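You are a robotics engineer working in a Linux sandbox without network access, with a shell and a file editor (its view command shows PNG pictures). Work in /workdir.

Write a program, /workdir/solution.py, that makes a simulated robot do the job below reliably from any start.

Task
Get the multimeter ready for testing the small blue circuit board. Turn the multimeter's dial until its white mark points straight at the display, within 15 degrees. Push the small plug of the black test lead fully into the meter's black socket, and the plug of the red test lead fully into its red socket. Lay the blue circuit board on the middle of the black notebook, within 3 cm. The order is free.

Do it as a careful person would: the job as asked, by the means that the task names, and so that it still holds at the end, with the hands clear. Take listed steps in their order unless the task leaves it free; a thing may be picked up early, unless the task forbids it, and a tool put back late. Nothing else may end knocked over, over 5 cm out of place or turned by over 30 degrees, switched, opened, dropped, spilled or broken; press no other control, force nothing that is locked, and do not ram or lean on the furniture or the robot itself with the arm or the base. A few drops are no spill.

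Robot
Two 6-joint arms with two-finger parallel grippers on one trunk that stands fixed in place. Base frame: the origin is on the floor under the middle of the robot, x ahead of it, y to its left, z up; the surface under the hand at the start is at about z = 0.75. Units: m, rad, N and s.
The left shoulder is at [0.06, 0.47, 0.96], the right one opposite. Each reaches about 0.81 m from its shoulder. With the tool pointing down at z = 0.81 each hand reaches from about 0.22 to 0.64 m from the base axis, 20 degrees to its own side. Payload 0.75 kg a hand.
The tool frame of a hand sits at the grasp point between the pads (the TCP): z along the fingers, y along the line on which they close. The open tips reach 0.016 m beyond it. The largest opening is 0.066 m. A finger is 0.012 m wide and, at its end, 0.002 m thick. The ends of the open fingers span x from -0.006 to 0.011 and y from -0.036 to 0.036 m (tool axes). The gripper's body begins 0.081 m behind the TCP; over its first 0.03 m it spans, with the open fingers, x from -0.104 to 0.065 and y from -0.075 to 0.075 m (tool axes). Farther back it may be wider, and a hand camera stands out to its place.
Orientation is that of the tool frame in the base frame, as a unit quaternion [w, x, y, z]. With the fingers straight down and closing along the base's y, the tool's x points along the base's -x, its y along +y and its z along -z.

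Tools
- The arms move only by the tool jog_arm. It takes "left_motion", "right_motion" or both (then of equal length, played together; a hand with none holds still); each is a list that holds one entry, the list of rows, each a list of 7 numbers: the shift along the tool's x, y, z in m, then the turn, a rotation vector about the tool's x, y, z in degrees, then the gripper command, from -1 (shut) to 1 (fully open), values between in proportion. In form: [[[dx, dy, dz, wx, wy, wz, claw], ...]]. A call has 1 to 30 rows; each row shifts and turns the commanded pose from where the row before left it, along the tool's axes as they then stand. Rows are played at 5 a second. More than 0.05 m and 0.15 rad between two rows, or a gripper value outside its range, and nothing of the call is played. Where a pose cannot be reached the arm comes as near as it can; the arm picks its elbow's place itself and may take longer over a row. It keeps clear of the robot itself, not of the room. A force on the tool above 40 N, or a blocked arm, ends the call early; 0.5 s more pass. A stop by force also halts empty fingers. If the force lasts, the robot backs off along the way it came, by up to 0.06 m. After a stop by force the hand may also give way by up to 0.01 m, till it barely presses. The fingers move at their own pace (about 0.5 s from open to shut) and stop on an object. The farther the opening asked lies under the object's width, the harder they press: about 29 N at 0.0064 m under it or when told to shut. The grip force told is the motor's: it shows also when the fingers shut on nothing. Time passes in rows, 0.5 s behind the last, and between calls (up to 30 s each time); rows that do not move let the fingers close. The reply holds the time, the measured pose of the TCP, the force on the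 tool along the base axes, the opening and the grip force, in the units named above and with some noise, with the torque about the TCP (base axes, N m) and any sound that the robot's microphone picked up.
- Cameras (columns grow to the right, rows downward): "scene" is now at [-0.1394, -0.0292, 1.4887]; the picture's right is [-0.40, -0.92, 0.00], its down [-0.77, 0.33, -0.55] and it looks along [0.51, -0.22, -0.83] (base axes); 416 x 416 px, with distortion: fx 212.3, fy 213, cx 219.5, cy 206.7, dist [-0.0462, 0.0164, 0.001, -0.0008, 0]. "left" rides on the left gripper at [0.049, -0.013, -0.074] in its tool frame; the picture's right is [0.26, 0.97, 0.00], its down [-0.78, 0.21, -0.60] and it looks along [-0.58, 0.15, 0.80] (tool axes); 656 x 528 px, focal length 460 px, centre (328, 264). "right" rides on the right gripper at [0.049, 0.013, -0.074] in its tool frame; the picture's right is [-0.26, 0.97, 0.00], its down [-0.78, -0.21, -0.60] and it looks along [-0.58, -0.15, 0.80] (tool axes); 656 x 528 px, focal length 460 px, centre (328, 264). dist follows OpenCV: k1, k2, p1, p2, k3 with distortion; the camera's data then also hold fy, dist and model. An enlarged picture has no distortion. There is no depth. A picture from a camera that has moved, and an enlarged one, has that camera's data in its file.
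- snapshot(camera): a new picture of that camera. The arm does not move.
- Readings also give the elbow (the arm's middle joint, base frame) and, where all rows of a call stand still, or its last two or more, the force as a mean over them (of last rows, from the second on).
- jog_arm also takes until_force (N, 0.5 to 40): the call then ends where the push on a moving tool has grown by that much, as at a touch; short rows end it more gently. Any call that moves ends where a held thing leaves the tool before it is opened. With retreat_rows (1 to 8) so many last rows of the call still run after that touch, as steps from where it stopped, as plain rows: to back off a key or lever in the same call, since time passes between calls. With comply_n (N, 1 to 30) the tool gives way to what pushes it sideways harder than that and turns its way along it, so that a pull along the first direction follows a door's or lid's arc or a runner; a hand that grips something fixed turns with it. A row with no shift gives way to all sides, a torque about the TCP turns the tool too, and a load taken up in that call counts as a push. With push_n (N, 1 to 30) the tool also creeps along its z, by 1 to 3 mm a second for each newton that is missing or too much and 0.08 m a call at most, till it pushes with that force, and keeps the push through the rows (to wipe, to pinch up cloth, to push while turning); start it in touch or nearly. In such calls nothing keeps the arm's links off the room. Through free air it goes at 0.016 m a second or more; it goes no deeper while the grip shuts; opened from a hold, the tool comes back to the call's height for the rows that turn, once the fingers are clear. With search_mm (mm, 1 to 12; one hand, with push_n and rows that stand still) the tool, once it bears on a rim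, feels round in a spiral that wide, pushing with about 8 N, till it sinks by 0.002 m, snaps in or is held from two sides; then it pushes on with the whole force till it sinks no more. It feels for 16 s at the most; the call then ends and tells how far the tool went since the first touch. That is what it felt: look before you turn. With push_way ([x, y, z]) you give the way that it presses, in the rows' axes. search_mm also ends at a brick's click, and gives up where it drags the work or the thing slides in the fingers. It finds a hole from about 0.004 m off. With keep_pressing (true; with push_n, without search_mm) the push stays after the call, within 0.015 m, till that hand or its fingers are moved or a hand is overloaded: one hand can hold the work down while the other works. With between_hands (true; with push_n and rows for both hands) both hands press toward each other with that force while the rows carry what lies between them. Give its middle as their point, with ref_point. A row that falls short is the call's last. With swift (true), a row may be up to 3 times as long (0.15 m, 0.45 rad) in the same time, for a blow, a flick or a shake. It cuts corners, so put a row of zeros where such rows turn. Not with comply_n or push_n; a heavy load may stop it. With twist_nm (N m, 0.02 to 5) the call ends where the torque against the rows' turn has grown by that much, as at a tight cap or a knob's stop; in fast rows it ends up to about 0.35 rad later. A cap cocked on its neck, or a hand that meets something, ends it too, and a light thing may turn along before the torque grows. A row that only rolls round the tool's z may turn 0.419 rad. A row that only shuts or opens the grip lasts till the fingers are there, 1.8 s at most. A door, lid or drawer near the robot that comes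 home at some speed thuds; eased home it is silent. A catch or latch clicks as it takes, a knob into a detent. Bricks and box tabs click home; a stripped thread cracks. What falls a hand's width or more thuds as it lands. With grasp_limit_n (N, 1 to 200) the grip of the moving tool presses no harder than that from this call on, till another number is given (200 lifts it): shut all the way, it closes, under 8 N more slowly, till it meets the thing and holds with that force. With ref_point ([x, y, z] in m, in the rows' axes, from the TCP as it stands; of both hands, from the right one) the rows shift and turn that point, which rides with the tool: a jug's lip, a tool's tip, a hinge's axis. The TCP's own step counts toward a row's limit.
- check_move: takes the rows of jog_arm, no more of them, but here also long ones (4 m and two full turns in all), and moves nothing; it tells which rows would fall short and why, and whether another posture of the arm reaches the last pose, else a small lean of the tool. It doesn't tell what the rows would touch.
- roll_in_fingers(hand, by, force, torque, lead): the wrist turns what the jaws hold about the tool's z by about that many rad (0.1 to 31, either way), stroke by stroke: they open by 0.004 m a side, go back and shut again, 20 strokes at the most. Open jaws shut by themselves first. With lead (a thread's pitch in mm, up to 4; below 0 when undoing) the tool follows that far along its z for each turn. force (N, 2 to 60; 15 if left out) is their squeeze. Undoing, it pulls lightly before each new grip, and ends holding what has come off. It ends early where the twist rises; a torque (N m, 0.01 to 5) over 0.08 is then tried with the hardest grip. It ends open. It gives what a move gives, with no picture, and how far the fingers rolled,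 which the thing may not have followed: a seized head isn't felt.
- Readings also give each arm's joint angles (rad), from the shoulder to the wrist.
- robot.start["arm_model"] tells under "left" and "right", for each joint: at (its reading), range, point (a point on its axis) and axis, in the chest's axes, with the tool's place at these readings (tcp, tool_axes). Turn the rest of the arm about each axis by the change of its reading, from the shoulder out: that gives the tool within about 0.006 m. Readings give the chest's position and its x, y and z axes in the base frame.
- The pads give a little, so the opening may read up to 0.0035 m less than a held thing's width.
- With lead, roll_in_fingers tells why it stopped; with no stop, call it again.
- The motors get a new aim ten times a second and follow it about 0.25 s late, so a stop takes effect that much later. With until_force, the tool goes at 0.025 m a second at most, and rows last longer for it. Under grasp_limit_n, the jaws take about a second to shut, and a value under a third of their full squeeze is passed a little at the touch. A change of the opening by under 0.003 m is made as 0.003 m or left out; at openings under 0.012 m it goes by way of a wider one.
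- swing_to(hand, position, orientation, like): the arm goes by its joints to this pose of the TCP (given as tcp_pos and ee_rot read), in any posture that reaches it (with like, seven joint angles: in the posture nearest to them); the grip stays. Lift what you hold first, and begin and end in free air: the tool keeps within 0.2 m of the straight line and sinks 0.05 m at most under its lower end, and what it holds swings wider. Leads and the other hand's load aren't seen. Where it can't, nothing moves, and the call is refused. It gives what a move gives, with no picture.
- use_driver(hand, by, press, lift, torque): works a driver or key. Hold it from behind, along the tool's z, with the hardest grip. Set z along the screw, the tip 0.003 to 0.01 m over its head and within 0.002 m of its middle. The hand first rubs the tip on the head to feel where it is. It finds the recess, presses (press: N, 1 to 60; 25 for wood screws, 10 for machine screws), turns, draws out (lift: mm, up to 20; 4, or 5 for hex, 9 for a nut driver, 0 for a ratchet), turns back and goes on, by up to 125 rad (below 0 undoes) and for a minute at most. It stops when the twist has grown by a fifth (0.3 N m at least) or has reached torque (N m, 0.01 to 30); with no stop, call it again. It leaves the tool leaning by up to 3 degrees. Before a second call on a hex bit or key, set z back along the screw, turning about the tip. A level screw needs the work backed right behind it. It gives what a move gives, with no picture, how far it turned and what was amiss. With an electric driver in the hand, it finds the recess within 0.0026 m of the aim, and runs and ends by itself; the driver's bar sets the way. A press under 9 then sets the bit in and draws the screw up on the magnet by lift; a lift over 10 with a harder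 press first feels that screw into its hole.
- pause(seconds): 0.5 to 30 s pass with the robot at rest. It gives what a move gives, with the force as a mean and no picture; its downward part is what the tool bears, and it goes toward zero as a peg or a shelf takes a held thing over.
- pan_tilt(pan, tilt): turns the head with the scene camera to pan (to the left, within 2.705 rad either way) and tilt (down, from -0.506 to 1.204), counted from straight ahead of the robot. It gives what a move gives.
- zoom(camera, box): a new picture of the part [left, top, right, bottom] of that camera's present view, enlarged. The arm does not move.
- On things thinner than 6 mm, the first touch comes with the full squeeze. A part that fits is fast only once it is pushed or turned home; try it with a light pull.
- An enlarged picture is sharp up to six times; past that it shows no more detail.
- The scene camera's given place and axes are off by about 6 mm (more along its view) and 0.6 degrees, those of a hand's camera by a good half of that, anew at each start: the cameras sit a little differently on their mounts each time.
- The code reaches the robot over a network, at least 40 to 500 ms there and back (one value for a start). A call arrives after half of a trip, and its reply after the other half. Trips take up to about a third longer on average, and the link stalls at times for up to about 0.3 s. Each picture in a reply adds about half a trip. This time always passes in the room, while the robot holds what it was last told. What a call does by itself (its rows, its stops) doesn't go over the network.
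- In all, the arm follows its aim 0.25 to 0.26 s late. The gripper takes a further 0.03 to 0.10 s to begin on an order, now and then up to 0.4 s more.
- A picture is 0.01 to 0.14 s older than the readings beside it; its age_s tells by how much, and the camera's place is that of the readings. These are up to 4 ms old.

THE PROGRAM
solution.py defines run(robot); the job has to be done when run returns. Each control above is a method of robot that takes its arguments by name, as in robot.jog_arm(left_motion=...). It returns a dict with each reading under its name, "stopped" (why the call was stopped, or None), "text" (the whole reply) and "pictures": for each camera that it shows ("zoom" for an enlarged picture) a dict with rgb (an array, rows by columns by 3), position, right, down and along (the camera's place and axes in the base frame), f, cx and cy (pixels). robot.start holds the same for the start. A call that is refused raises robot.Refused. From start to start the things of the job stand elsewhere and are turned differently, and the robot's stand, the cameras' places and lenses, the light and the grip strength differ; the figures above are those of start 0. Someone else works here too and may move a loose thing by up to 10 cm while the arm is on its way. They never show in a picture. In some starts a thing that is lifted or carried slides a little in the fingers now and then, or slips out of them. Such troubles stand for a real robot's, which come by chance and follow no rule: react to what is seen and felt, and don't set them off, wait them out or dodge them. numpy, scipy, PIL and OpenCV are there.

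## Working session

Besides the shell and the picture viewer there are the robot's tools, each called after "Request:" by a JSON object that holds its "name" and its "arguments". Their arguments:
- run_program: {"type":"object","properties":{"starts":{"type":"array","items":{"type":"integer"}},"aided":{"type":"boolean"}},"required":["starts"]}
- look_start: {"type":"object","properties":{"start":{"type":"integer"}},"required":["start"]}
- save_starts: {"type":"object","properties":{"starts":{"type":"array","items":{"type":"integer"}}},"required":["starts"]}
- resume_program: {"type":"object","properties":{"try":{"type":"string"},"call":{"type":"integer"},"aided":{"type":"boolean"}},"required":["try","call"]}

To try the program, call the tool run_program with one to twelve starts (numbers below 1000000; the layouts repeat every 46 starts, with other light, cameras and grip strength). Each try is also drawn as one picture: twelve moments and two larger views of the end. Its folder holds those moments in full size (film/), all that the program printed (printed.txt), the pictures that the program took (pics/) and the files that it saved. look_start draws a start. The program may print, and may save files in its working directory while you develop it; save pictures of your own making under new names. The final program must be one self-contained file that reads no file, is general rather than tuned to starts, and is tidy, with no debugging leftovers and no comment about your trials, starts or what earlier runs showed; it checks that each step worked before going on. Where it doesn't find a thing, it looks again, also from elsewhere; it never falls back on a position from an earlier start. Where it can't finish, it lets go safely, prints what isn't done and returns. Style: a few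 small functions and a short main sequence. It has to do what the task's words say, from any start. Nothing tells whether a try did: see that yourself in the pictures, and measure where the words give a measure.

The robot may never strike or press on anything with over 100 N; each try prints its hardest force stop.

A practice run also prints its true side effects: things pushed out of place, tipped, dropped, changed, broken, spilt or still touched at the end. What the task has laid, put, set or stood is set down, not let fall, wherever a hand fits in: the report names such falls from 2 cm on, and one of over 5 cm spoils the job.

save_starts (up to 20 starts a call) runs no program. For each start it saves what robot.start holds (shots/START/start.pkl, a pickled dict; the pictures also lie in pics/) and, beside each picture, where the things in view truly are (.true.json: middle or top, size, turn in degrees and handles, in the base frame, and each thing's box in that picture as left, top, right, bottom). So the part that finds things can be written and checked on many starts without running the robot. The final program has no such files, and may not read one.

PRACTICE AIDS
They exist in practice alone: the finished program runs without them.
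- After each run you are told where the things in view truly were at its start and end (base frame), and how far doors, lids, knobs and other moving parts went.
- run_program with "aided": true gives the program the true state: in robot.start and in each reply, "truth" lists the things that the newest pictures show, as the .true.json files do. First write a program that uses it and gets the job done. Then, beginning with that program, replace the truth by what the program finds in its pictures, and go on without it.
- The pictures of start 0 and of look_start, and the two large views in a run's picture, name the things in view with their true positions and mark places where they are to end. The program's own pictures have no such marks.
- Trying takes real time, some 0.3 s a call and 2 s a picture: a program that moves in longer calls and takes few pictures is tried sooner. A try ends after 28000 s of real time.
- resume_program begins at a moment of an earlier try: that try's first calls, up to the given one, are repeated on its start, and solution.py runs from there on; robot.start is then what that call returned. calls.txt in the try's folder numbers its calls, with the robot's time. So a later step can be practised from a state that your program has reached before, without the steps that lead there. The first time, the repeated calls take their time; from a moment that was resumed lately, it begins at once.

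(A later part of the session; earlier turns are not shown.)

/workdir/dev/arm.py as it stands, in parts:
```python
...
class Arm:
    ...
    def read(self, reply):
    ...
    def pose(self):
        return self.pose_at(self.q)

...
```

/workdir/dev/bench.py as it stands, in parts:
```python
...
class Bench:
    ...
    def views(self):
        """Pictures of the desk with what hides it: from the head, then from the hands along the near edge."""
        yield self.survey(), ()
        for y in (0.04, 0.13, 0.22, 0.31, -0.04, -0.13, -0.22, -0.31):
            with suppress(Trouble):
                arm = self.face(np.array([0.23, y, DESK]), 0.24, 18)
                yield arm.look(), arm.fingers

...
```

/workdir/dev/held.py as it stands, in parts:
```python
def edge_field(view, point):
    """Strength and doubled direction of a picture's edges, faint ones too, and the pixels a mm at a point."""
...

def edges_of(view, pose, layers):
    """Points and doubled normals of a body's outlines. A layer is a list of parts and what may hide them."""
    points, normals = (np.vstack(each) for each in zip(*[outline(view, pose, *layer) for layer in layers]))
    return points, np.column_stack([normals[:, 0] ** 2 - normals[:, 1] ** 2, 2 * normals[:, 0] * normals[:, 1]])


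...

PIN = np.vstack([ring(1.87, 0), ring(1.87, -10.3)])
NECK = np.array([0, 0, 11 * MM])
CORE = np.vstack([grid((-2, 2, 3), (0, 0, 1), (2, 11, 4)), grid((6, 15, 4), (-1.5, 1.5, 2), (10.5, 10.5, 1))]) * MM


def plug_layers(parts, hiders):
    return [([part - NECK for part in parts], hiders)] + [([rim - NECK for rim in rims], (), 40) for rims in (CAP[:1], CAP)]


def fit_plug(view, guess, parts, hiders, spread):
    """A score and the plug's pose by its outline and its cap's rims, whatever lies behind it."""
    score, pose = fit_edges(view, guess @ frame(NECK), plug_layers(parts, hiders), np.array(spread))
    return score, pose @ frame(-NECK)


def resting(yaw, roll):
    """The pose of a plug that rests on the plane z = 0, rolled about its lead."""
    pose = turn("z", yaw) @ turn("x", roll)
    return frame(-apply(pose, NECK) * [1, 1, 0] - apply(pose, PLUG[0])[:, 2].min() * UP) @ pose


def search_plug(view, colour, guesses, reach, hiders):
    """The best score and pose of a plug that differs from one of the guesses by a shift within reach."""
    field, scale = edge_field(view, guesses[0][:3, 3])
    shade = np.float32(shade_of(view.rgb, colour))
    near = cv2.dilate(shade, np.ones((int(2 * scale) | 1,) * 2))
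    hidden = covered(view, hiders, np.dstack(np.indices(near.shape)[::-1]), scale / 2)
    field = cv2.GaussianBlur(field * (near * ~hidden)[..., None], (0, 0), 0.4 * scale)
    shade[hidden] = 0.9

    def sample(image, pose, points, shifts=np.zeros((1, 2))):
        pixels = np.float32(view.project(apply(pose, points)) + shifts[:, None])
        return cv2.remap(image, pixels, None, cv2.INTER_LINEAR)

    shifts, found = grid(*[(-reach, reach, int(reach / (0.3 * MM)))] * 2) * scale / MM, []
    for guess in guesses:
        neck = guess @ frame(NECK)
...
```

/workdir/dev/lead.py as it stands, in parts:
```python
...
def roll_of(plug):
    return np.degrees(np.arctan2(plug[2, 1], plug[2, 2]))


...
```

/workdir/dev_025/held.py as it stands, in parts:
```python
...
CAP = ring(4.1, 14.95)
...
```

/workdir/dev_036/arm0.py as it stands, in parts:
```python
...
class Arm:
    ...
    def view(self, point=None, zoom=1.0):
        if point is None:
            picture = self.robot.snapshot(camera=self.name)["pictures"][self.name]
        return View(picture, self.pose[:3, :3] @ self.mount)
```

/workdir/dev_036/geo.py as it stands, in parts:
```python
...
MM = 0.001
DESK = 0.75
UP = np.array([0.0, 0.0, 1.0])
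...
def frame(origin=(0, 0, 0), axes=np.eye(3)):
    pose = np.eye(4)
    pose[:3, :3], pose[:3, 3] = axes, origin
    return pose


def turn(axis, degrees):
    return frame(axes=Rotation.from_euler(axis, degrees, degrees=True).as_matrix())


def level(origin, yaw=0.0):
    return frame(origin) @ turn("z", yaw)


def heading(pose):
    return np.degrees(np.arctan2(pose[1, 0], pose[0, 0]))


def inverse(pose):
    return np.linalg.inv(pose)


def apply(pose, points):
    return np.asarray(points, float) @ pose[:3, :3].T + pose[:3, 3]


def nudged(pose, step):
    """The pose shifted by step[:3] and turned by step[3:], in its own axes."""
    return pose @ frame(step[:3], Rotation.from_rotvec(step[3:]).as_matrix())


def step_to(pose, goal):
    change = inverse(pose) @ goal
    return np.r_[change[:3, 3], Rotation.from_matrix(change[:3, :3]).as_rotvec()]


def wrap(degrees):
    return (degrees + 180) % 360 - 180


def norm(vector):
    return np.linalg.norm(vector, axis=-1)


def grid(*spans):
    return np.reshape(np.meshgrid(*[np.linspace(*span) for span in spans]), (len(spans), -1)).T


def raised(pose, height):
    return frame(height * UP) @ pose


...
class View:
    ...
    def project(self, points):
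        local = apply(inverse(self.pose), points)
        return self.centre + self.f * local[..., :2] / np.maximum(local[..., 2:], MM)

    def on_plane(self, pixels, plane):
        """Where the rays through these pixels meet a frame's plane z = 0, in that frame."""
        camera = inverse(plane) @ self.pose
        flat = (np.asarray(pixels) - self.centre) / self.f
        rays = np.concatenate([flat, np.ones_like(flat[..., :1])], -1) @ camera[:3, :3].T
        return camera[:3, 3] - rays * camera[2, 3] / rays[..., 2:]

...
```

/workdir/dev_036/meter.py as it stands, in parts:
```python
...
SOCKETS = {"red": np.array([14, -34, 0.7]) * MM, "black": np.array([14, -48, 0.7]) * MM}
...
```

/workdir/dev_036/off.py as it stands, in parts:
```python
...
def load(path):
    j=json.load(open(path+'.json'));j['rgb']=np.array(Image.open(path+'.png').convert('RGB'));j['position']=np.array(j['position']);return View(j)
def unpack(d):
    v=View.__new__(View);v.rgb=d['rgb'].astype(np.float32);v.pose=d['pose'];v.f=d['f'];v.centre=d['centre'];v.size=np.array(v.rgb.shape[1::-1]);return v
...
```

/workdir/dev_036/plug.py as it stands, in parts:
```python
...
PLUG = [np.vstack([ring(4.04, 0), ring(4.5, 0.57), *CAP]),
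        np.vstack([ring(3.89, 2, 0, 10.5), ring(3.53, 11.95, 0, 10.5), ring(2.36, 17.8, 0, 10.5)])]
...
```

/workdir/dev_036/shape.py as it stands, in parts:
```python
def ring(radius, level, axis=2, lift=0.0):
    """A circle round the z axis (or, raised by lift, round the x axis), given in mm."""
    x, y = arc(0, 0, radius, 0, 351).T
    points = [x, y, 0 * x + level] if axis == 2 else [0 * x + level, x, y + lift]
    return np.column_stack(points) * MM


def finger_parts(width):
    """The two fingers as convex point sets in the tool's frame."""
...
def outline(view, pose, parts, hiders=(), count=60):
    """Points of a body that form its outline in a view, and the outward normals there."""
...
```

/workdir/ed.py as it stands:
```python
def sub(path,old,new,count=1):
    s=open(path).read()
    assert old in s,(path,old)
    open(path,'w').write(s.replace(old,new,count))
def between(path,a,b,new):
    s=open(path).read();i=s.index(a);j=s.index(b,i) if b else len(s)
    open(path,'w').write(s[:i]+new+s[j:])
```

View /workdir/pics/m.png

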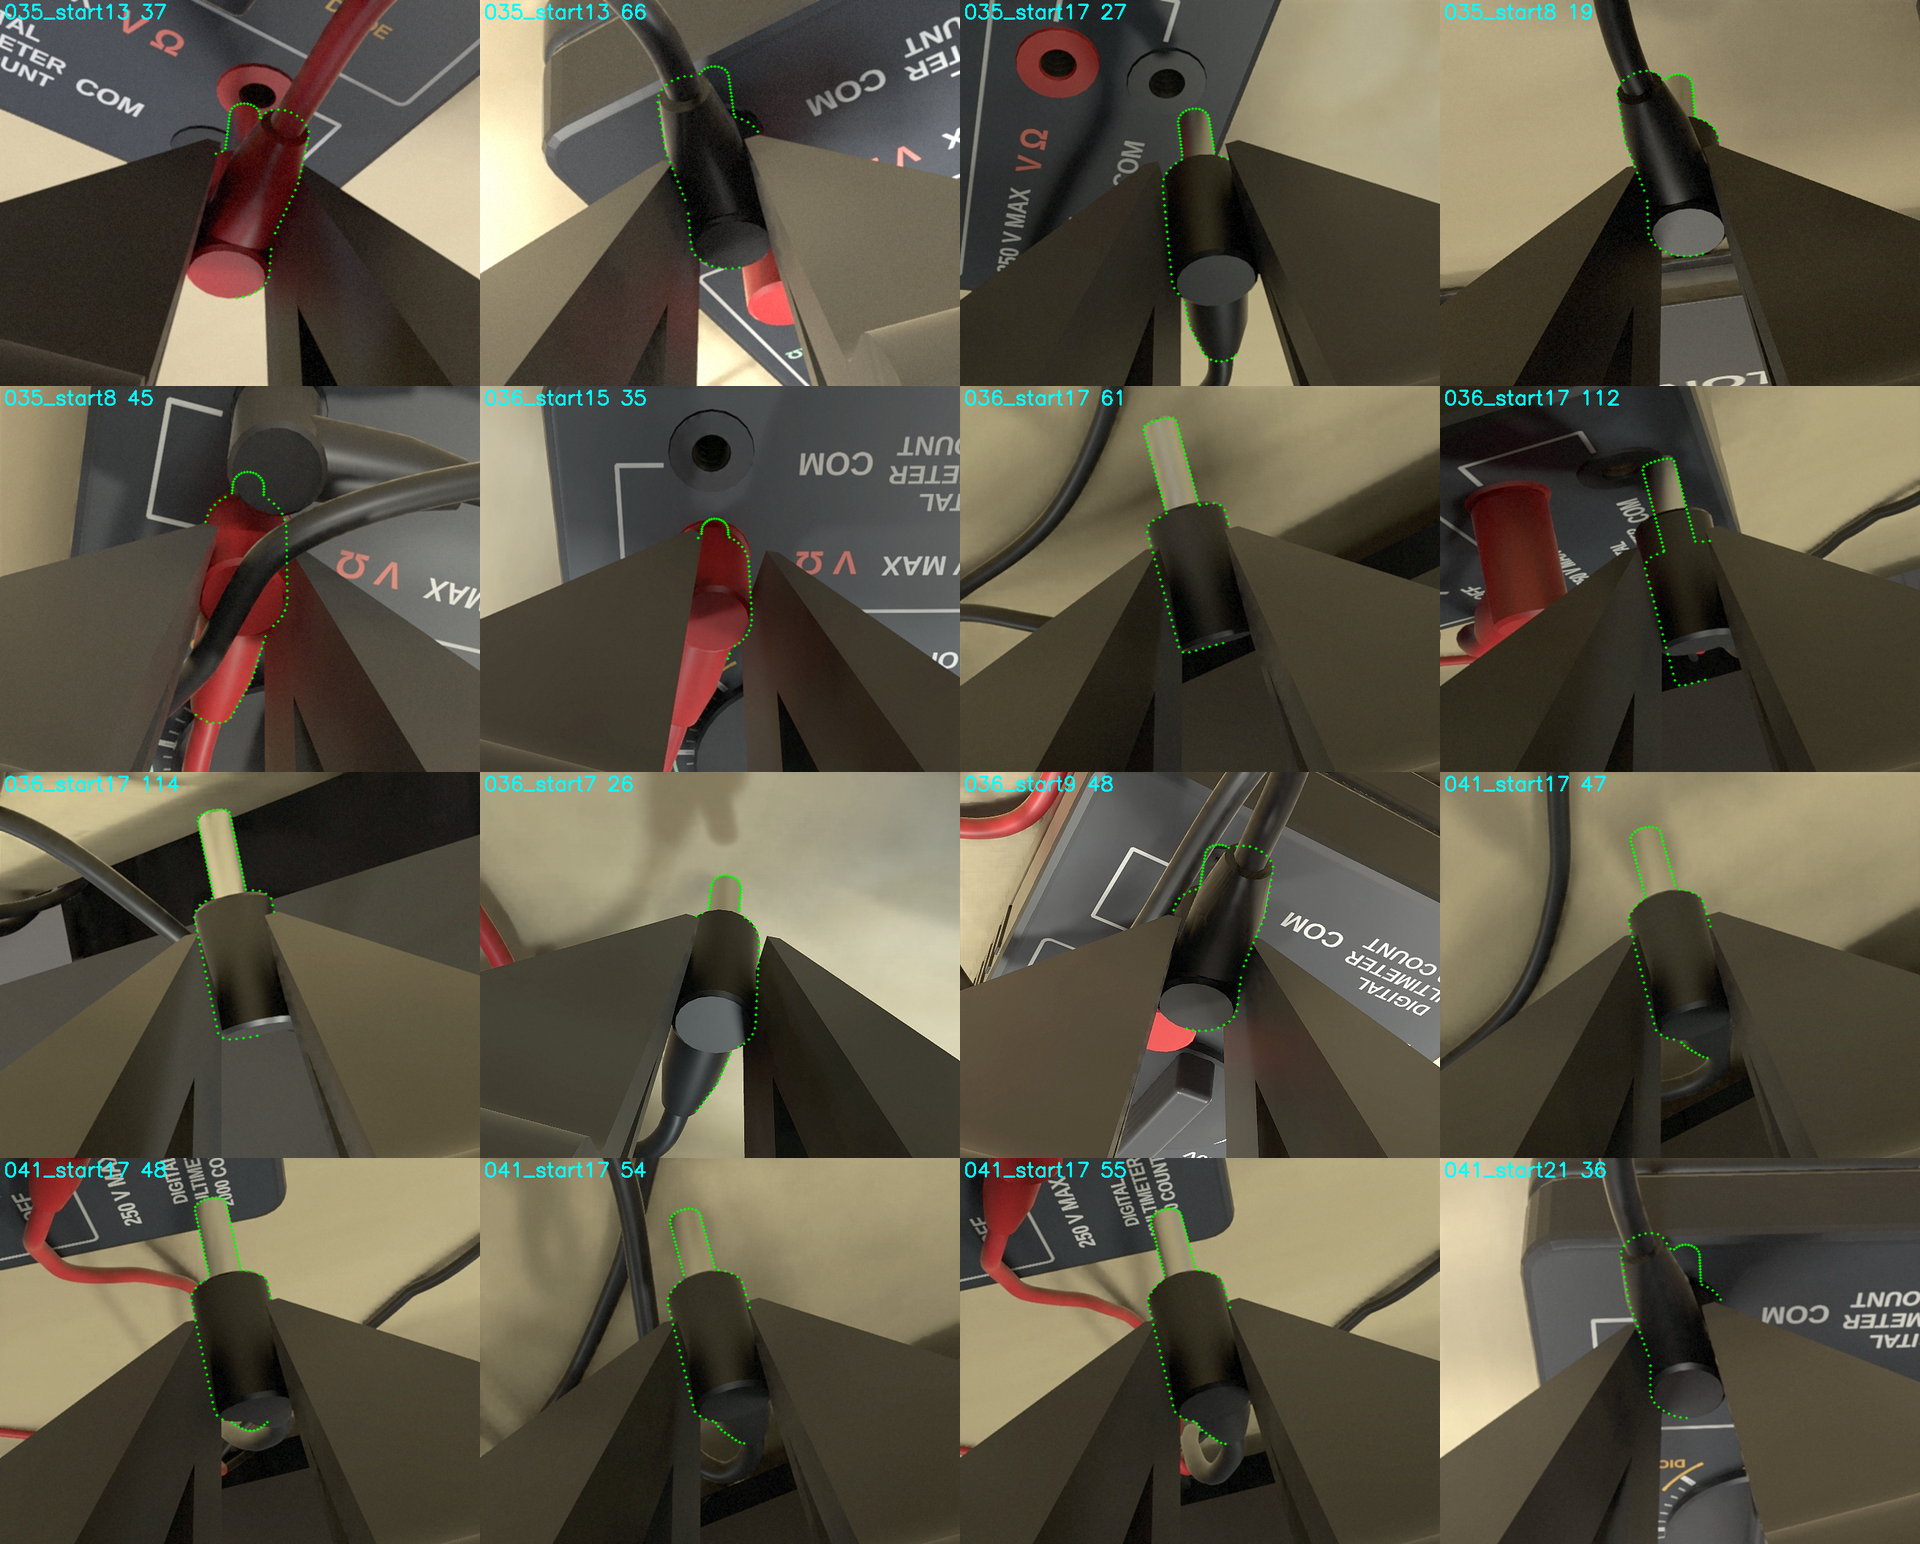

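```bash
cd /workdir; cat > a62.py <<'EOF'
exec(''.join(open(f'dev/{n}.py').read() for n in ('geo','dbg','meter','shape','plug','held','off')))
for run in sorted(glob.glob('runs/036_start*')+glob.glob('runs/041_start*')):
    D=views(run)
    for k,d in enumerate(D):
        if d['tag']=='seated':
            M=D[k-1]['T'];v=unpack(d);F=[apply(d['tool'],p) for p in finger_parts(d['width'])]
            loc=inverse(M)@d['P'];col=min(SOCKETS,key=lambda c:norm(SOCKETS[c]-loc[:3,3]))
            place=M@level(SOCKETS[col],heading(loc))
            ray=apply(inverse(place),v.pose[:3,3]);ob=np.degrees(np.arccos(ray[2]/norm(ray)))
            out=[]
            for z in (0,3):
                s,p=fit_plug(v,raised(place,z*MM),PLUG,F,[0.0001,0.0001,0.0002,0.005,0.005,0.1]);out.append((round(s,2),np.round(step_to(place,p)[:3]*1e3,1)))
            tz=[t['centre'][2] for t in d['truth'] or [] if 'plug' in t['name']]
            print(run[5:],d['n_'],col,'obl',round(ob),*out,np.round((loc[:3,3]-SOCKETS[col])*1e3,1),tz)
EOF
time python3 a62.py
```

```text
036_start0 35 red obl 16 (np.float64(1.43), array([0.1, 0.1, 0.8])) (np.float64(1.65), array([-0. ,  0.6,  2.5])) [-0.2 -0.5  2.2] [0.757, 0.784]
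036_start0 52 black obl 12 (np.float64(1.13), array([-0.2, -0.1,  0.1])) (np.float64(1.24), array([ 0.3, -0.4,  2.6])) [-0.3  0.1  0.9] [0.784, 0.784]
036_start0 62 red obl 19 (np.float64(1.48), array([0.1, 0. , 0.4])) (np.float64(1.67), array([0.4, 0.5, 2.3])) [-0.5 -0.2  2.1] [0.784, 0.784]
036_start0 64 black obl 16 (np.float64(1.37), array([-0.4,  0.1,  0.4])) (np.float64(1.47), array([-0.3, -0.5,  2.2])) [-0.2  0.3  1.4] [0.784, 0.784]
036_start15 38 red obl 4 (np.float64(1.61), array([0. , 0.3, 1.1])) (np.float64(1.89), array([-0. ,  0.4,  2.9])) [-0.2 -0.2  2.6] [0.784]
036_start15 55 black obl 9 (np.float64(1.69), array([-0.3,  0.3,  0.8])) (np.float64(1.81), array([-0.3,  0.5,  2.4])) [-0.3  0.4  1.7] [0.784, 0.784]
036_start15 59 red obl 11 (np.float64(1.67), array([-0.1,  0. ,  1. ])) (np.float64(1.8), array([-0.3, -0.2,  2.5])) [ 0.  -0.3  1.9] [0.784, 0.784]
036_start15 61 black obl 7 (np.float64(1.91), array([ 0. , -0. ,  1.1])) (np.float64(2.09), array([ 0.2, -0.1,  2.6])) [ 0.2 -0.1  2.1] [0.784, 0.784]
036_start17 46 red obl 24 (np.float64(1.66), array([0.1, 0. , 0.6])) (np.float64(0.93), array([0.4, 0.2, 2.3])) [-0.3  0.1  1.5] [0.784]
036_start17 95 red obl 16 (np.float64(1.5), array([0.2, 0.1, 0.8])) (np.float64(1.71), array([0.3, 0.6, 2.5])) [-0.5 -0.2  2.2] [0.757, 0.784]
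036_start19 40 red obl 5 (np.float64(1.64), array([ 0.1, -0.1,  0.9])) (np.float64(1.84), array([ 0.2, -0.2,  2.9])) [-0.2  0.2  2.3] [0.757, 0.784]
036_start19 68 black obl 22 (np.float64(1.31), array([-0.1,  0.2,  0.2])) (np.float64(1.35), array([-0.5,  0.5,  1.5])) [0.2 0.4 0.8] [0.784, 0.784]
036_start19 72 red obl 12 (np.float64(1.55), array([-0.1,  0.1,  0.8])) (np.float64(1.76), array([-0.4,  0.2,  2.6])) [1.2 0.  2.6] [0.784, 0.784]
036_start19 74 black obl 12 (np.float64(1.53), array([-0.1,  0.1,  0.7])) (np.float64(1.59), array([-0.1,  0.4,  2.2])) [1.  0.2 0.5] [0.784, 0.784]
036_start2 35 red obl 17 (np.float64(1.49), array([0.2, 0.1, 0.9])) (np.float64(1.7), array([0.3, 0.5, 2.4])) [-0.4 -0.4  2. ] [0.757, 0.784]
036_start2 52 black obl 13 (np.float64(1.45), array([-0.2, -0.2,  0.6])) (np.float64(1.59), array([ 0.1, -0.6,  2.7])) [-0.4  0.1  1.2] [0.784, 0.784]
036_start2 60 red obl 12 (np.float64(1.45), array([0.1, 0.1, 0.9])) (np.float64(1.68), array([-0.4,  0.2,  2.7])) [ 0.2 -0.2  2.1] [0.784, 0.784]
036_start2 62 black obl 11 (np.float64(1.43), array([-0.2,  0. ,  0.7])) (np.float64(1.57), array([-0. ,  0.4,  2.5])) [0.2 0.1 1.7] [0.784, 0.784]
036_start3 40 red obl 21 (np.float64(1.31), array([0. , 0. , 0.8])) (np.float64(1.64), array([0.7, 0.3, 2.4])) [-0.1  0.9  2.8] [0.758, 0.784]
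036_start3 57 black obl 30 (np.float64(1.52), array([-0.2,  0. ,  0.3])) (np.float64(0.69), array([-0.4,  0.1,  2.1])) [0.  0.7 1.1] [0.784, 0.784]
036_start3 61 red obl 22 (np.float64(1.13), array([0. , 0.1, 0.6])) (np.float64(1.4), array([0.2, 0.7, 2.1])) [-0.8  0.4  2.6] [0.784, 0.784]
036_start3 63 black obl 24 (np.float64(1.19), array([-0.1,  0. ,  0.1])) (np.float64(1.22), array([-0.6, -0.4,  1.6])) [-0.1  0.3  0.5] [0.784, 0.784]
036_start5 39 black obl 12 (np.float64(1.57), array([-0.2, -0.2,  0.8])) (np.float64(1.66), array([-0.1, -0.4,  2.2])) [-0.4  0.2  1.6] [0.784]
036_start5 62 red obl 27 (np.float64(1.56), array([-0. ,  0. ,  0.1])) (np.float64(1.15), array([0.2, 0.4, 1.8])) [-0.1  0.   0.3] [0.784, 0.784]
036_start5 71 black obl 27 (np.float64(1.41), array([-0.1, -0.2,  0.1])) (np.float64(0.81), array([ 0.1, -0.3,  2.3])) [-0.2  0.1  0. ] [0.784, 0.784]
036_start5 73 red obl 30 (np.float64(1.44), array([0.2, 0.1, 0.3])) (np.float64(0.59), array([-0.1,  0.2,  2.4])) [-0.4 -0.1  0.8] [0.784, 0.784]
036_start52 39 black obl 28 (np.float64(1.53), array([-0.1,  0.1, -0. ])) (np.float64(1.28), array([-0.6, -0.3,  1.4])) [-0.1  0.3  0.4] [0.784]
036_start52 56 red obl 27 (np.float64(1.36), array([0.1, 0.1, 0.4])) (np.float64(1.56), array([0.5, 0.5, 1.7])) [-0.6  0.4  1.8] [0.784, 0.784]
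036_start52 60 black obl 13 (np.float64(1.17), array([-0.3,  0.1,  0.2])) (np.float64(1.26), array([-0.8, -0. ,  2.3])) [-0.1  0.5  1.2] [0.784, 0.784]
036_start52 62 red obl 9 (np.float64(1.33), array([ 0.1, -0. ,  0.9])) (np.float64(1.6), array([0.3, 0.1, 3. ])) [-0.1  0.   2.6] [0.784, 0.784]
036_start7 38 black obl 28 (np.float64(1.57), array([-0. ,  0. ,  0.4])) (np.float64(0.69), array([-0.1, -0.3,  1.9])) [0.1 0.3 1.2] [0.784]
036_start7 55 red obl 23 (np.float64(1.42), array([ 0. , -0.1,  0.8])) (np.float64(1.33), array([ 0.5, -0.1,  2.1])) [0.3 0.5 2.6] [0.784, 0.784]
036_start7 59 black obl 43 (np.float64(1.8), array([ 0.1, -0. ,  0.1])) (np.float64(0.28), array([0. , 0. , 2.9])) [-0.2  0.1  0.3] [0.784, 0.784]
036_start7 61 red obl 40 (np.float64(1.41), array([-0. ,  0.1,  0.4])) (np.float64(0.38), array([-0. ,  0.1,  2.7])) [-1.1  1.   1.9] [0.784, 0.784]
036_start9 38 red obl 19 (np.float64(1.48), array([ 0.1, -0. ,  0.8])) (np.float64(1.68), array([ 0.6, -0. ,  2.3])) [0.4 0.4 2.1] [0.784]
036_start9 55 black obl 21 (np.float64(1.5), array([-0. ,  0.2,  0.3])) (np.float64(0.52), array([-0.1,  0.3,  2.7])) [0.3 0.3 1.1] [0.784, 0.784]
036_start9 59 red obl 10 (np.float64(1.77), array([-0.1, -0.1,  0.9])) (np.float64(1.96), array([ 0.1, -0.4,  2.7])) [ 0.2 -0.2  2. ] [0.784, 0.784]
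036_start9 61 black obl 9 (np.float64(1.8), array([-0.2,  0.3,  0.9])) (np.float64(2.0), array([-0.2,  0.5,  2.2])) [0.4 0.3 1.8] [0.784, 0.784]
041_start0 44 red obl 33 (np.float64(1.31), array([-0.1,  0.1,  0.5])) (np.float64(0.45), array([0.1, 0.1, 2.4])) [1.1 0.7 2.2] [0.757, 0.784]
041_start0 60 black obl 12 (np.float64(1.39), array([-0.1,  0. ,  0.8])) (np.float64(1.44), array([0.1, 0.3, 2.3])) [0.1 0.1 1.5] [0.784, 0.784]
041_start0 72 red obl 16 (np.float64(1.15), array([ 0. , -0. ,  0.7])) (np.float64(1.48), array([0.5, 0.3, 2.7])) [0.5 0.3 2.7] [0.784, 0.784]
041_start0 74 black obl 19 (np.float64(0.95), array([-0. ,  0.1,  0.2])) (np.float64(0.99), array([-0.5,  0.4,  1.9])) [0.2 0.2 0.8] [0.784, 0.784]
041_start13 41 black obl 35 (np.float64(1.52), array([-0.1, -0.2,  0. ])) (np.float64(0.6), array([-0.1, -0.1,  2.9])) [0.3 0.1 0.5] [0.784]
041_start13 63 red obl 32 (np.float64(1.63), array([0. , 0. , 0.4])) (np.float64(1.37), array([0.3, 0.7, 1.3])) [-0.5  0.   1.4] [0.784, 0.784]
041_start13 67 black obl 30 (np.float64(1.34), array([ 0.1, -0.2,  0.2])) (np.float64(0.75), array([ 0.2, -0.3,  2.2])) [0.3 0.3 0.7] [0.784, 0.784]
041_start13 69 red obl 32 (np.float64(1.42), array([0.1, 0.2, 0.6])) (np.float64(1.08), array([0. , 0.2, 1.1])) [-0.9 -0.4  2. ] [0.784, 0.784]
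041_start17 39 red obl 25 (np.float64(1.72), array([ 0.1, -0.1,  0.6])) (np.float64(0.95), array([0.4, 0.1, 2.3])) [-0.3  0.2  1.5] [0.784]
041_start17 89 red obl 14 (np.float64(1.39), array([0.2, 0.1, 0.8])) (np.float64(1.62), array([0.3, 0.5, 2.7])) [-0.4 -0.2  2.3] [0.784]
041_start20 37 red obl 12 (np.float64(1.39), array([-0.1,  0.1,  0.9])) (np.float64(1.58), array([-0.4,  0.2,  2.7])) [-0.1 -0.3  2. ] [0.758, 0.784]
041_start20 53 black obl 8 (np.float64(1.44), array([ 0.1, -0. ,  0.9])) (np.float64(1.57), array([0. , 0.2, 2.6])) [-0.1 -0.1  1.9] [0.784, 0.784]
041_start20 57 red obl 5 (np.float64(1.52), array([0.2, 0.2, 1. ])) (np.float64(1.79), array([0.2, 0.3, 2.9])) [-0.3  0.2  2.3] [0.784, 0.784]
041_start20 59 black obl 9 (np.float64(1.84), array([ 0.2, -0.3,  0.8])) (np.float64(1.97), array([ 0.3, -0.5,  2.6])) [-0.2  0.4  1.9] [0.784, 0.784]
041_start21 39 black obl 12 (np.float64(1.58), array([-0.1, -0.2,  0.8])) (np.float64(1.79), array([ 0.2, -0.5,  2.5])) [-0.4 -0.1  1.9] [0.784]
041_start21 55 red obl 17 (np.float64(1.75), array([-0.1,  0.2,  1. ])) (np.float64(1.96), array([-0.5,  0.4,  2.3])) [-0.3 -0.4  2. ] [0.784, 0.784]
041_start21 59 black obl 19 (np.float64(1.58), array([-0.3, -0.2,  0.5])) (np.float64(1.75), array([-0.6, -0.6,  1.9])) [-0.6  0.4  1.6] [0.784, 0.784]
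041_start21 61 red obl 18 (np.float64(1.64), array([0.2, 0.2, 0.9])) (np.float64(1.9), array([0.2, 0.7, 2.3])) [-0.6  0.2  2.1] [0.784, 0.784]
041_start4 37 red obl 10 (np.float64(1.38), array([0.2, 0.1, 0.8])) (np.float64(1.63), array([0.5, 0.3, 2.7])) [-0.4  0.3  2.3] [0.784]
041_start4 53 black obl 12 (np.float64(0.65), array([ 0.4, -0. ,  0.4])) (np.float64(0.85), array([ 0.2, -0.2,  3.2])) [0.3 0.2 3.6] [0.787, 0.784]
041_start4 57 red obl 23 (np.float64(1.48), array([0.1, 0.2, 0.7])) (np.float64(1.74), array([0.4, 0.7, 1.9])) [-0.9  0.1  2. ] [0.787, 0.784]
041_start4 59 black obl 23 (np.float64(0.26), array([0., 0., 0.])) (np.float64(0.59), array([ 0.3, -0.2,  3.1])) [ 0.5 -1.   0.6] [0.787, 0.784]
041_start49 37 red obl 24 (np.float64(1.38), array([-0. , -0.1,  0.7])) (np.float64(1.6), array([0.4, 0.3, 2. ])) [-0.   1.   2.7] [0.758, 0.784]
041_start49 53 black obl 30 (np.float64(1.58), array([-0.1,  0.1,  0.4])) (np.float64(0.67), array([-0.4,  0.1,  2.2])) [-0.   0.8  1.3] [0.784, 0.784]
041_start49 57 red obl 24 (np.float64(1.23), array([-0.1,  0.1,  0.6])) (np.float64(1.47), array([-0.3,  0.7,  2. ])) [-0.7  0.3  2.2] [0.784, 0.784]
041_start49 59 black obl 26 (np.float64(1.32), array([0. , 0. , 0.1])) (np.float64(0.49), array([-0.1, -0.3,  2.3])) [-0.   0.1  0.3] [0.784, 0.784]
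041_start6 44 black obl 11 (np.float64(1.29), array([-0.2, -0.2,  0.8])) (np.float64(1.39), array([-0.1, -0.4,  2.2])) [-0.3  0.   1.6] [0.784, 0.757]
041_start6 60 red obl 25 (np.float64(1.45), array([0.1, 0.1, 0.6])) (np.float64(0.91), array([0.2, 0.2, 2.4])) [-0.7  0.5  2.2] [0.784, 0.784]
041_start6 64 black obl 13 (np.float64(1.42), array([-0.2,  0.1,  0.5])) (np.float64(1.57), array([-0.6,  0.1,  2.3])) [-0.   0.5  1.6] [0.784, 0.784]
041_start6 66 red obl 9 (np.float64(1.56), array([ 0.1, -0.1,  1.1])) (np.float64(1.9), array([0.4, 0. , 3.1])) [0.4 0.  2.6] [0.784, 0.784]
real	1m2.861s
user	1m4.418s
sys	0m0.823s
```

```bash
cd /workdir; rm -rf dev_041; cp -r dev dev_041; cat a51.py; cat ed.py; python3 - <<'EOF'
from ed import *
between('dev/held.py','def edges_of(','def resting(','''PIN = np.vstack([ring(1.87, 0), ring(1.87, -10.3)])
NECK = np.array([0, 0, 11 * MM])
CORE = np.vstack([grid((-2, 2, 3), (0, 0, 1), (2, 11, 4)), grid((6, 15, 4), (-1.5, 1.5, 2), (10.5, 10.5, 1))]) * MM


def plug_edges(view, plug, parts, hiders=()):
    """Points and doubled normals of the plug's outline, and of its cap's rims as far as they face the camera."""
    camera = apply(inverse(plug), view.pose[:3, 3])
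    count = int(np.clip(90 * camera[2] / norm(camera), 4, 40))
    layers = [outline(view, plug, *layer) for layer in [(parts, hiders), (CAP[:1], (), count), (CAP, (), count)]]
    points, normals = (np.vstack(each) for each in zip(*layers))
    return points, np.column_stack([normals[:, 0] ** 2 - normals[:, 1] ** 2, 2 * normals[:, 0] * normals[:, 1]])


def fit_plug(view, guess, parts, hiders, spread):
    """The mean edge strength and the pose, within about `spread` of a guess, at which the plug's
    outlines lie best along edges, whatever is behind it."""
    neck, random = guess @ frame(NECK), np.random.default_rng(0)
    field, scale = edge_field(view, neck[:3, 3])
    mean, cover, plug = np.zeros(6), np.diag(np.square(spread)), guess
    for blur in np.geomspace(0.18, 0.05, 13):
        points, doubled = plug_edges(view, plug, parts, hiders)
        if len(points) < 30:
            return 0.0, guess
        steps = random.multivariate_normal(mean, cover, 2500)
        moved = (points - NECK) @ Rotation.from_rotvec(-steps[:, 3:]).as_matrix() + steps[:, None, :3]
        pixels = np.float32(view.project(apply(neck, moved)))
        found = cv2.remap(cv2.GaussianBlur(field, (0, 0), blur * scale), pixels, None, cv2.INTER_LINEAR)
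        scores = np.mean(np.sum(found * doubled, -1), 1)
        best = steps[np.argsort(0.004 * norm(steps / spread) ** 2 - scores)[:30]]
        mean, cover = best.mean(0), 2.8 * np.cov(best.T)
        plug = nudged(neck, mean) @ frame(-NECK)
    return scores.max(), plug


''')
EOF
sed -n 1,200p dev/held.py | tail -45
```

```text
exec(''.join(open(f'dev/{n}.py').read() for n in ('geo','dbg','meter','shape','plug','held','arm','bench','dial','board','lead','off')))
trace=lambda *a:None
def resting2(yaw, pitch, roll):
    pose = turn("z", yaw) @ turn("y", pitch) @ turn("x", roll)
    return frame(-apply(pose, NECK) * [1, 1, 0] - apply(pose, np.vstack(PLUG))[:, 2].min() * UP) @ pose
cases={'039_start3':[22,24,25],'039_start12':[21,23],'039_start7':[11,23],'038_start7':[11,13,18],'038_start2':[11,14,25,26,28,29,36,39,40],'037_start8':[7,13]}
ims=[]
for run,ns in cases.items():
    for d in views('runs/'+run):
        if d['n_'] in ns and d['tag']=='plug':
            v=unpack(d);mid=v.on_plane(v.size/2,frame([0,0,DESK+0.011]))
            hid=[apply(d['tool'],p) for p in finger_parts(d['width'])]
            out=[];t=time.time()
            for pitches,rolls in (([0],[0]),([0],[-35,35]),([0],[-65,65]),([0],[-90,90])):
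                g=[frame([*mid[:2],DESK])@resting2(y,p,r) for y,p,r in product(range(0,360,10),pitches,rolls)]
                out.append(search_plug(v,d['colour'],g,0.025,hid))
            s,P=max(out,key=lambda e:e[0])
            print(run,d['n_'],[round(float(o[0]),2) for o in out],round(roll_of(P)),round(np.degrees(np.arcsin(P[2,0]))),round(time.time()-t,1),flush=True)
            im=draw(v,P,PLUG);cv2.putText(im,f"{run} {d['n_']} {s:.2f}",(5,25),0,0.8,(0,255,255),2);ims.append(im)
sheet(ims,6,300)
def sub(path,old,new,count=1):
    s=open(path).read()
    assert old in s,(path,old)
    open(path,'w').write(s.replace(old,new,count))
def between(path,a,b,new):
    s=open(path).read();i=s.index(a);j=s.index(b,i) if b else len(s)
    open(path,'w').write(s[:i]+new+s[j:])
        points, doubled = plug_edges(view, plug, parts, hiders)
        if len(points) < 30:
            return 0.0, guess
        steps = random.multivariate_normal(mean, cover, 2500)
        moved = (points - NECK) @ Rotation.from_rotvec(-steps[:, 3:]).as_matrix() + steps[:, None, :3]
        pixels = np.float32(view.project(apply(neck, moved)))
        found = cv2.remap(cv2.GaussianBlur(field, (0, 0), blur * scale), pixels, None, cv2.INTER_LINEAR)
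        scores = np.mean(np.sum(found * doubled, -1), 1)
        best = steps[np.argsort(0.004 * norm(steps / spread) ** 2 - scores)[:30]]
        mean, cover = best.mean(0), 2.8 * np.cov(best.T)
        plug = nudged(neck, mean) @ frame(-NECK)
    return scores.max(), plug


def resting(yaw, roll):
    """The pose of a plug that rests on the plane z = 0, rolled about its lead."""
    pose = turn("z", yaw) @ turn("x", roll)
    return frame(-apply(pose, NECK) * [1, 1, 0] - apply(pose, PLUG[0])[:, 2].min() * UP) @ pose


def search_plug(view, colour, guesses, reach, hiders):
    """The best score and pose of a plug that differs from one of the guesses by a shift within reach."""
    field, scale = edge_field(view, guesses[0][:3, 3])
    shade = np.float32(shade_of(view.rgb, colour))
    near = cv2.dilate(shade, np.ones((int(2 * scale) | 1,) * 2))
    hidden = covered(view, hiders, np.dstack(np.indices(near.shape)[::-1]), scale / 2)
    field = cv2.GaussianBlur(field * (near * ~hidden)[..., None], (0, 0), 0.4 * scale)
    shade[hidden] = 0.9

    def sample(image, pose, points, shifts=np.zeros((1, 2))):
        pixels = np.float32(view.project(apply(pose, points)) + shifts[:, None])
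        return cv2.remap(image, pixels, None, cv2.INTER_LINEAR)

    shifts, found = grid(*[(-reach, reach, int(reach / (0.3 * MM)))] * 2) * scale / MM, []
    for guess in guesses:
        neck = guess @ frame(NECK)
        points, doubled = edges_of(view, neck, plug_layers(PLUG, ()))
        scores = np.mean(np.sum(sample(field, neck, points[::2], shifts) * doubled[::2], -1), 1)
        scores *= 1 + sample(shade, guess, CORE, shifts).mean(1)
        way = view.on_plane(view.project(neck[:3, 3]) + shifts[np.argmax(scores)], frame(neck[:3, 3]))
        found.append((scores.max(), frame(way) @ guess))
    found = sorted(found, key=lambda entry: -entry[0])[:4]
    fits = [fit_plug(view, pose, PLUG + [PIN] * int(lies(pose)), hiders, [MM, MM, MM, 0.12, 0.12, 0.08]) for _, pose in found]
    fits = [(score * (1 + sample(shade, pose, CORE).mean()) / 2, pose) for score, pose in fits]
    return max(fits, key=lambda fit: fit[0])
```

```bash
cd /workdir; python3 - <<'EOF'
from ed import *
between('dev/held.py','def resting(','def search_plug(','''def stances(place):
    """The poses in which a plug may rest on a level place, in three groups: upright, leaning and lying."""
    def resting(yaw, pitch, roll):
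        pose = turn("z", yaw) @ turn("y", pitch) @ turn("x", roll)
        return frame(place - apply(pose, NECK) * [1, 1, 0] - apply(pose, PLUG[0])[:, 2].min() * UP) @ pose

    return [[resting(yaw, *lean) for yaw, lean in product(range(0, 360, 10), leans)]
            for leans in ([(0, 0)], [(26, 0), (0, -35), (0, 35)], [(0, -70), (0, 70)])]


''')
sub('dev/held.py','''        neck = guess @ frame(NECK)
        points, doubled = edges_of(view, neck, plug_layers(PLUG, ()))
        scores = np.mean(np.sum(sample(field, neck, points[::2], shifts) * doubled[::2], -1), 1)
        scores *= 1 + sample(shade, guess, CORE, shifts).mean(1)
        way = view.on_plane(view.project(neck[:3, 3]) + shifts[np.argmax(scores)], frame(neck[:3, 3]))
''','''        points, doubled = plug_edges(view, guess, PLUG)
        scores = np.mean(np.sum(sample(field, guess, points[::2], shifts) * doubled[::2], -1), 1)
        scores *= 1 + sample(shade, guess, CORE, shifts).mean(1)
        neck = apply(guess, NECK)
        way = view.on_plane(view.project(neck) + shifts[np.argmax(scores)], frame(neck))
''')
EOF
cat > a63.py <<'EOF'
exec(''.join(open(f'dev/{n}.py').read() for n in ('geo','dbg','meter','shape','plug','held','arm','bench','dial','board','lead','off')))
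trace=lambda *a:None
cv2.setNumThreads(1)
runs=sorted(sum([glob.glob(f'runs/{r}_start*') for r in sys.argv[2:]],[]))[int(sys.argv[1])::2]
res=[]
for run in runs:
    for d in views(run):
        if d['tag']=='plug' and 'colour' in d:
            v=unpack(d);mid=v.on_plane(v.size/2,frame([0,0,DESK+0.011]))+[0,0,DESK+0.011]
            if v.f/norm(mid-v.pose[:3,3])>7250: continue
            hid=[apply(d['tool'],p) for p in finger_parts(d['width'])]
            out=[]
            for g in stances(np.r_[mid[:2],DESK]):
                out.append(search_plug(v,d['colour'],g,0.025,hid))
                if out[-1][0]>1.45: break
            res.append(dict(run=run,n=d['n_'],colour=d['colour'],out=out,truth=[t for t in d['truth'] or [] if 'plug' in t['name']],mid=mid))
            pickle.dump(res,open(f'res63_{sys.argv[1]}.pkl','wb'))
EOF
export OMP_NUM_THREADS=1 OPENBLAS_NUM_THREADS=1; (timeout 560 python3 a63.py 0 041 040 039 & timeout 560 python3 a63.py 1 041 040 039 ; wait); python3 -c "
import pickle
r=pickle.load(open('res63_0.pkl','rb'));print(len(r),len(pickle.load(open('res63_1.pkl','rb'))),r[0]['truth'])"
```

```text
45 62 [{'name': 'test lead plug', 'centre': [0.391, -0.122, 0.757], 'size': [0.021, 0.009, 0.015], 'yaw': 53.0, 'tilt': 1, 'foot_top_z': [0.75, 0.765]}, {'name': 'test lead plug', 'centre': [0.297, 0.095, 0.757], 'size': [0.021, 0.009, 0.015], 'yaw': 104.0, 'tilt': 0, 'foot_top_z': [0.75, 0.765]}]
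```

```bash
cd /workdir; cat > a64.py <<'EOF'
exec(''.join(open(f'dev/{n}.py').read() for n in ('geo','dbg','meter','shape','plug','held','arm','bench','dial','board','lead','off')))
R=sum([pickle.load(open(f'res63_{k}.pkl','rb')) for k in (0,1)],[])
good=[];
for r in R:
    s,P=max(r['out'],key=lambda o:o[0]-0.25*(abs(roll_of(o[1]))>20));s2=s-0.25*(abs(roll_of(P))>20)
    c=apply(P,[0.0065,0,0.0075])
    t=min(r['truth'],key=lambda t:norm(c-t['centre']),default=None)
    e=norm((c-t['centre'])[:2])*1e3 if t else 99; dy=wrap(2*(heading(P)-t['yaw']))/2 if t else 0
    near=min([norm((r['mid']-t['centre'])[:2]) for t in r['truth']],default=1)*1e3
    ok=e<12 and abs(dy)<15
    if ok and s2>1.1: good.append(s2);continue
    print(r['run'][5:],r['n'],r['colour'],[round(float(o[0]),2) for o in r['out']],'adj',round(s2,2),'roll',round(roll_of(P)),'err',round(e),'dyaw',round(dy),'near',round(near),'tilt',t and t['tilt'],'OK' if ok else '')
print(len(good),np.round(np.percentile(good,[0,10,50,90]),2))
EOF
python3 a64.py
```

```text
039_start12 11 red [1.27, 1.27, 0.54] adj 1.27 roll 0 err 12 dyaw 3 near 17 tilt 6 
039_start12 23 black [0.56, 0.55, 0.5] adj 0.56 roll -19 err 139 dyaw -69 near 149 tilt 60 
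039_start3 7 red [0.5, 0.5, 0.33] adj 0.25 roll 20 err 304 dyaw 2 near 290 tilt 0 
039_start3 24 black [0.52, 0.5, 0.39] adj 0.52 roll -1 err 129 dyaw 50 near 145 tilt 69 
039_start3 25 black [0.52, 0.63, 0.42] adj 0.63 roll -5 err 79 dyaw 34 near 82 tilt 69 
040_start12 11 red [1.34, 1.35, 0.55] adj 1.35 roll 0 err 13 dyaw 4 near 20 tilt 6 
040_start7 19 red [0.42, 0.51, 1.33] adj 1.08 roll 79 err 8 dyaw -1 near 11 tilt 90 OK
041_start6 27 black [0.3, 0.64, 0.41] adj 0.39 roll 58 err 51 dyaw 71 near 48 tilt 17 
039_start2 11 red [1.14, 1.26, 0.83] adj 1.01 roll -40 err 3 dyaw 2 near 6 tilt 40 OK
040_start3 7 red [0.52, 0.51, 0.34] adj 0.52 roll 18 err 304 dyaw 2 near 290 tilt 0 
041_start0 20 red [0.52, 0.51, 0.48] adj 0.52 roll -1 err 445 dyaw -35 near 424 tilt 1 
041_start0 25 red [1.26, 1.26, 0.56] adj 1.26 roll 0 err 16 dyaw -2 near 7 tilt 0 
041_start0 30 red [1.39, 1.39, 0.57] adj 1.39 roll 0 err 17 dyaw -2 near 6 tilt 18 
041_start0 46 black [1.6] adj 1.6 roll 0 err 13 dyaw -2 near 5 tilt 1 
041_start17 19 red [0.49, 0.53, 0.6] adj 0.49 roll 11 err 99 dyaw 0 near 1000 tilt None 
041_start17 20 red [0.53, 0.62, 0.46] adj 0.53 roll -17 err 99 dyaw 0 near 1000 tilt None 
041_start17 40 black [0.89, 1.28, 0.72] adj 1.03 roll -29 err 3 dyaw -45 near 24 tilt 29 
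041_start17 66 black [0.46, 0.43, 1.28] adj 1.03 roll -88 err 3 dyaw -2 near 7 tilt 90 OK
041_start17 68 black [0.46, 0.41, 0.37] adj 0.46 roll -14 err 161 dyaw -57 near 177 tilt 90 
041_start17 69 black [0.44, 0.38, 0.54] adj 0.44 roll 12 err 114 dyaw -64 near 113 tilt 90 
041_start17 70 black [0.05, 0.05, 0.07] adj 0.05 roll 0 err 107 dyaw 26 near 101 tilt 90 
041_start17 71 black [0.11, 0.29, 0.13] adj 0.11 roll 6 err 131 dyaw -13 near 94 tilt 0 
041_start17 72 black [0.49, 0.48, 0.59] adj 0.49 roll 13 err 204 dyaw 42 near 204 tilt 0 
041_start17 73 black [0.54, 0.57, 0.57] adj 0.54 roll -7 err 96 dyaw 23 near 130 tilt 0 
041_start17 74 black [0.48, 0.6, 0.48] adj 0.48 roll 8 err 93 dyaw 36 near 127 tilt 0 
041_start17 76 black [0.41, 0.53, 0.63] adj 0.41 roll -6 err 85 dyaw 40 near 99 tilt 0 
041_start17 78 black [0.49, 0.51, 0.44] adj 0.51 roll -9 err 149 dyaw -63 near 177 tilt 90 
041_start17 79 black [0.56, 0.58, 0.6] adj 0.58 roll -6 err 7 dyaw 2 near 15 tilt 90 OK
041_start17 80 black [0.56, 0.68, 0.45] adj 0.68 roll -5 err 111 dyaw -66 near 114 tilt 90 
041_start17 81 black [0.06, 0.13, 0.18] adj 0.06 roll -9 err 114 dyaw -71 near 103 tilt 90 
041_start17 82 black [0.52, 0.52, 0.47] adj 0.52 roll -1 err 90 dyaw 21 near 106 tilt 0 
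041_start17 83 black [0.19, 0.22, 0.26] adj 0.22 roll -14 err 174 dyaw 47 near 165 tilt 90 
041_start17 84 black [0.62, 0.69, 0.75] adj 0.62 roll 2 err 54 dyaw -57 near 76 tilt 0 
041_start17 90 black [0.51, 0.58, 0.66] adj 0.51 roll -3 err 60 dyaw 22 near 50 tilt 0 
041_start17 92 black [0.57, 0.67, 0.47] adj 0.57 roll -3 err 33 dyaw -57 near 52 tilt 0 
041_start17 94 black [0.45, 0.55, 0.35] adj 0.45 roll -14 err 193 dyaw -45 near 223 tilt 0 
041_start17 96 black [0.52, 0.53, 0.56] adj 0.53 roll 17 err 120 dyaw -71 near 113 tilt 90 
041_start17 97 black [0.52, 0.42, 0.52] adj 0.27 roll 63 err 111 dyaw -66 near 131 tilt 90 
041_start17 98 black [0.61, 0.58, 0.8] adj 0.61 roll 4 err 96 dyaw 30 near 101 tilt 0 
041_start17 100 black [0.59, 0.66, 0.48] adj 0.59 roll -9 err 35 dyaw -64 near 51 tilt 0 
041_start17 102 black [0.47, 0.66, 0.42] adj 0.47 roll 0 err 205 dyaw -56 near 222 tilt 0 
041_start17 103 black [0.83, 0.59, 0.62] adj 0.58 roll 32 err 7 dyaw 31 near 14 tilt 90 
041_start17 104 black [0.39, 0.6, 0.57] adj 0.39 roll -1 err 115 dyaw -58 near 129 tilt 90 
041_start17 105 black [0.18, 0.4, 0.62] adj 0.4 roll -1 err 99 dyaw 0 near 1000 tilt None 
63 [1.12 1.23 1.5  1.77]
```

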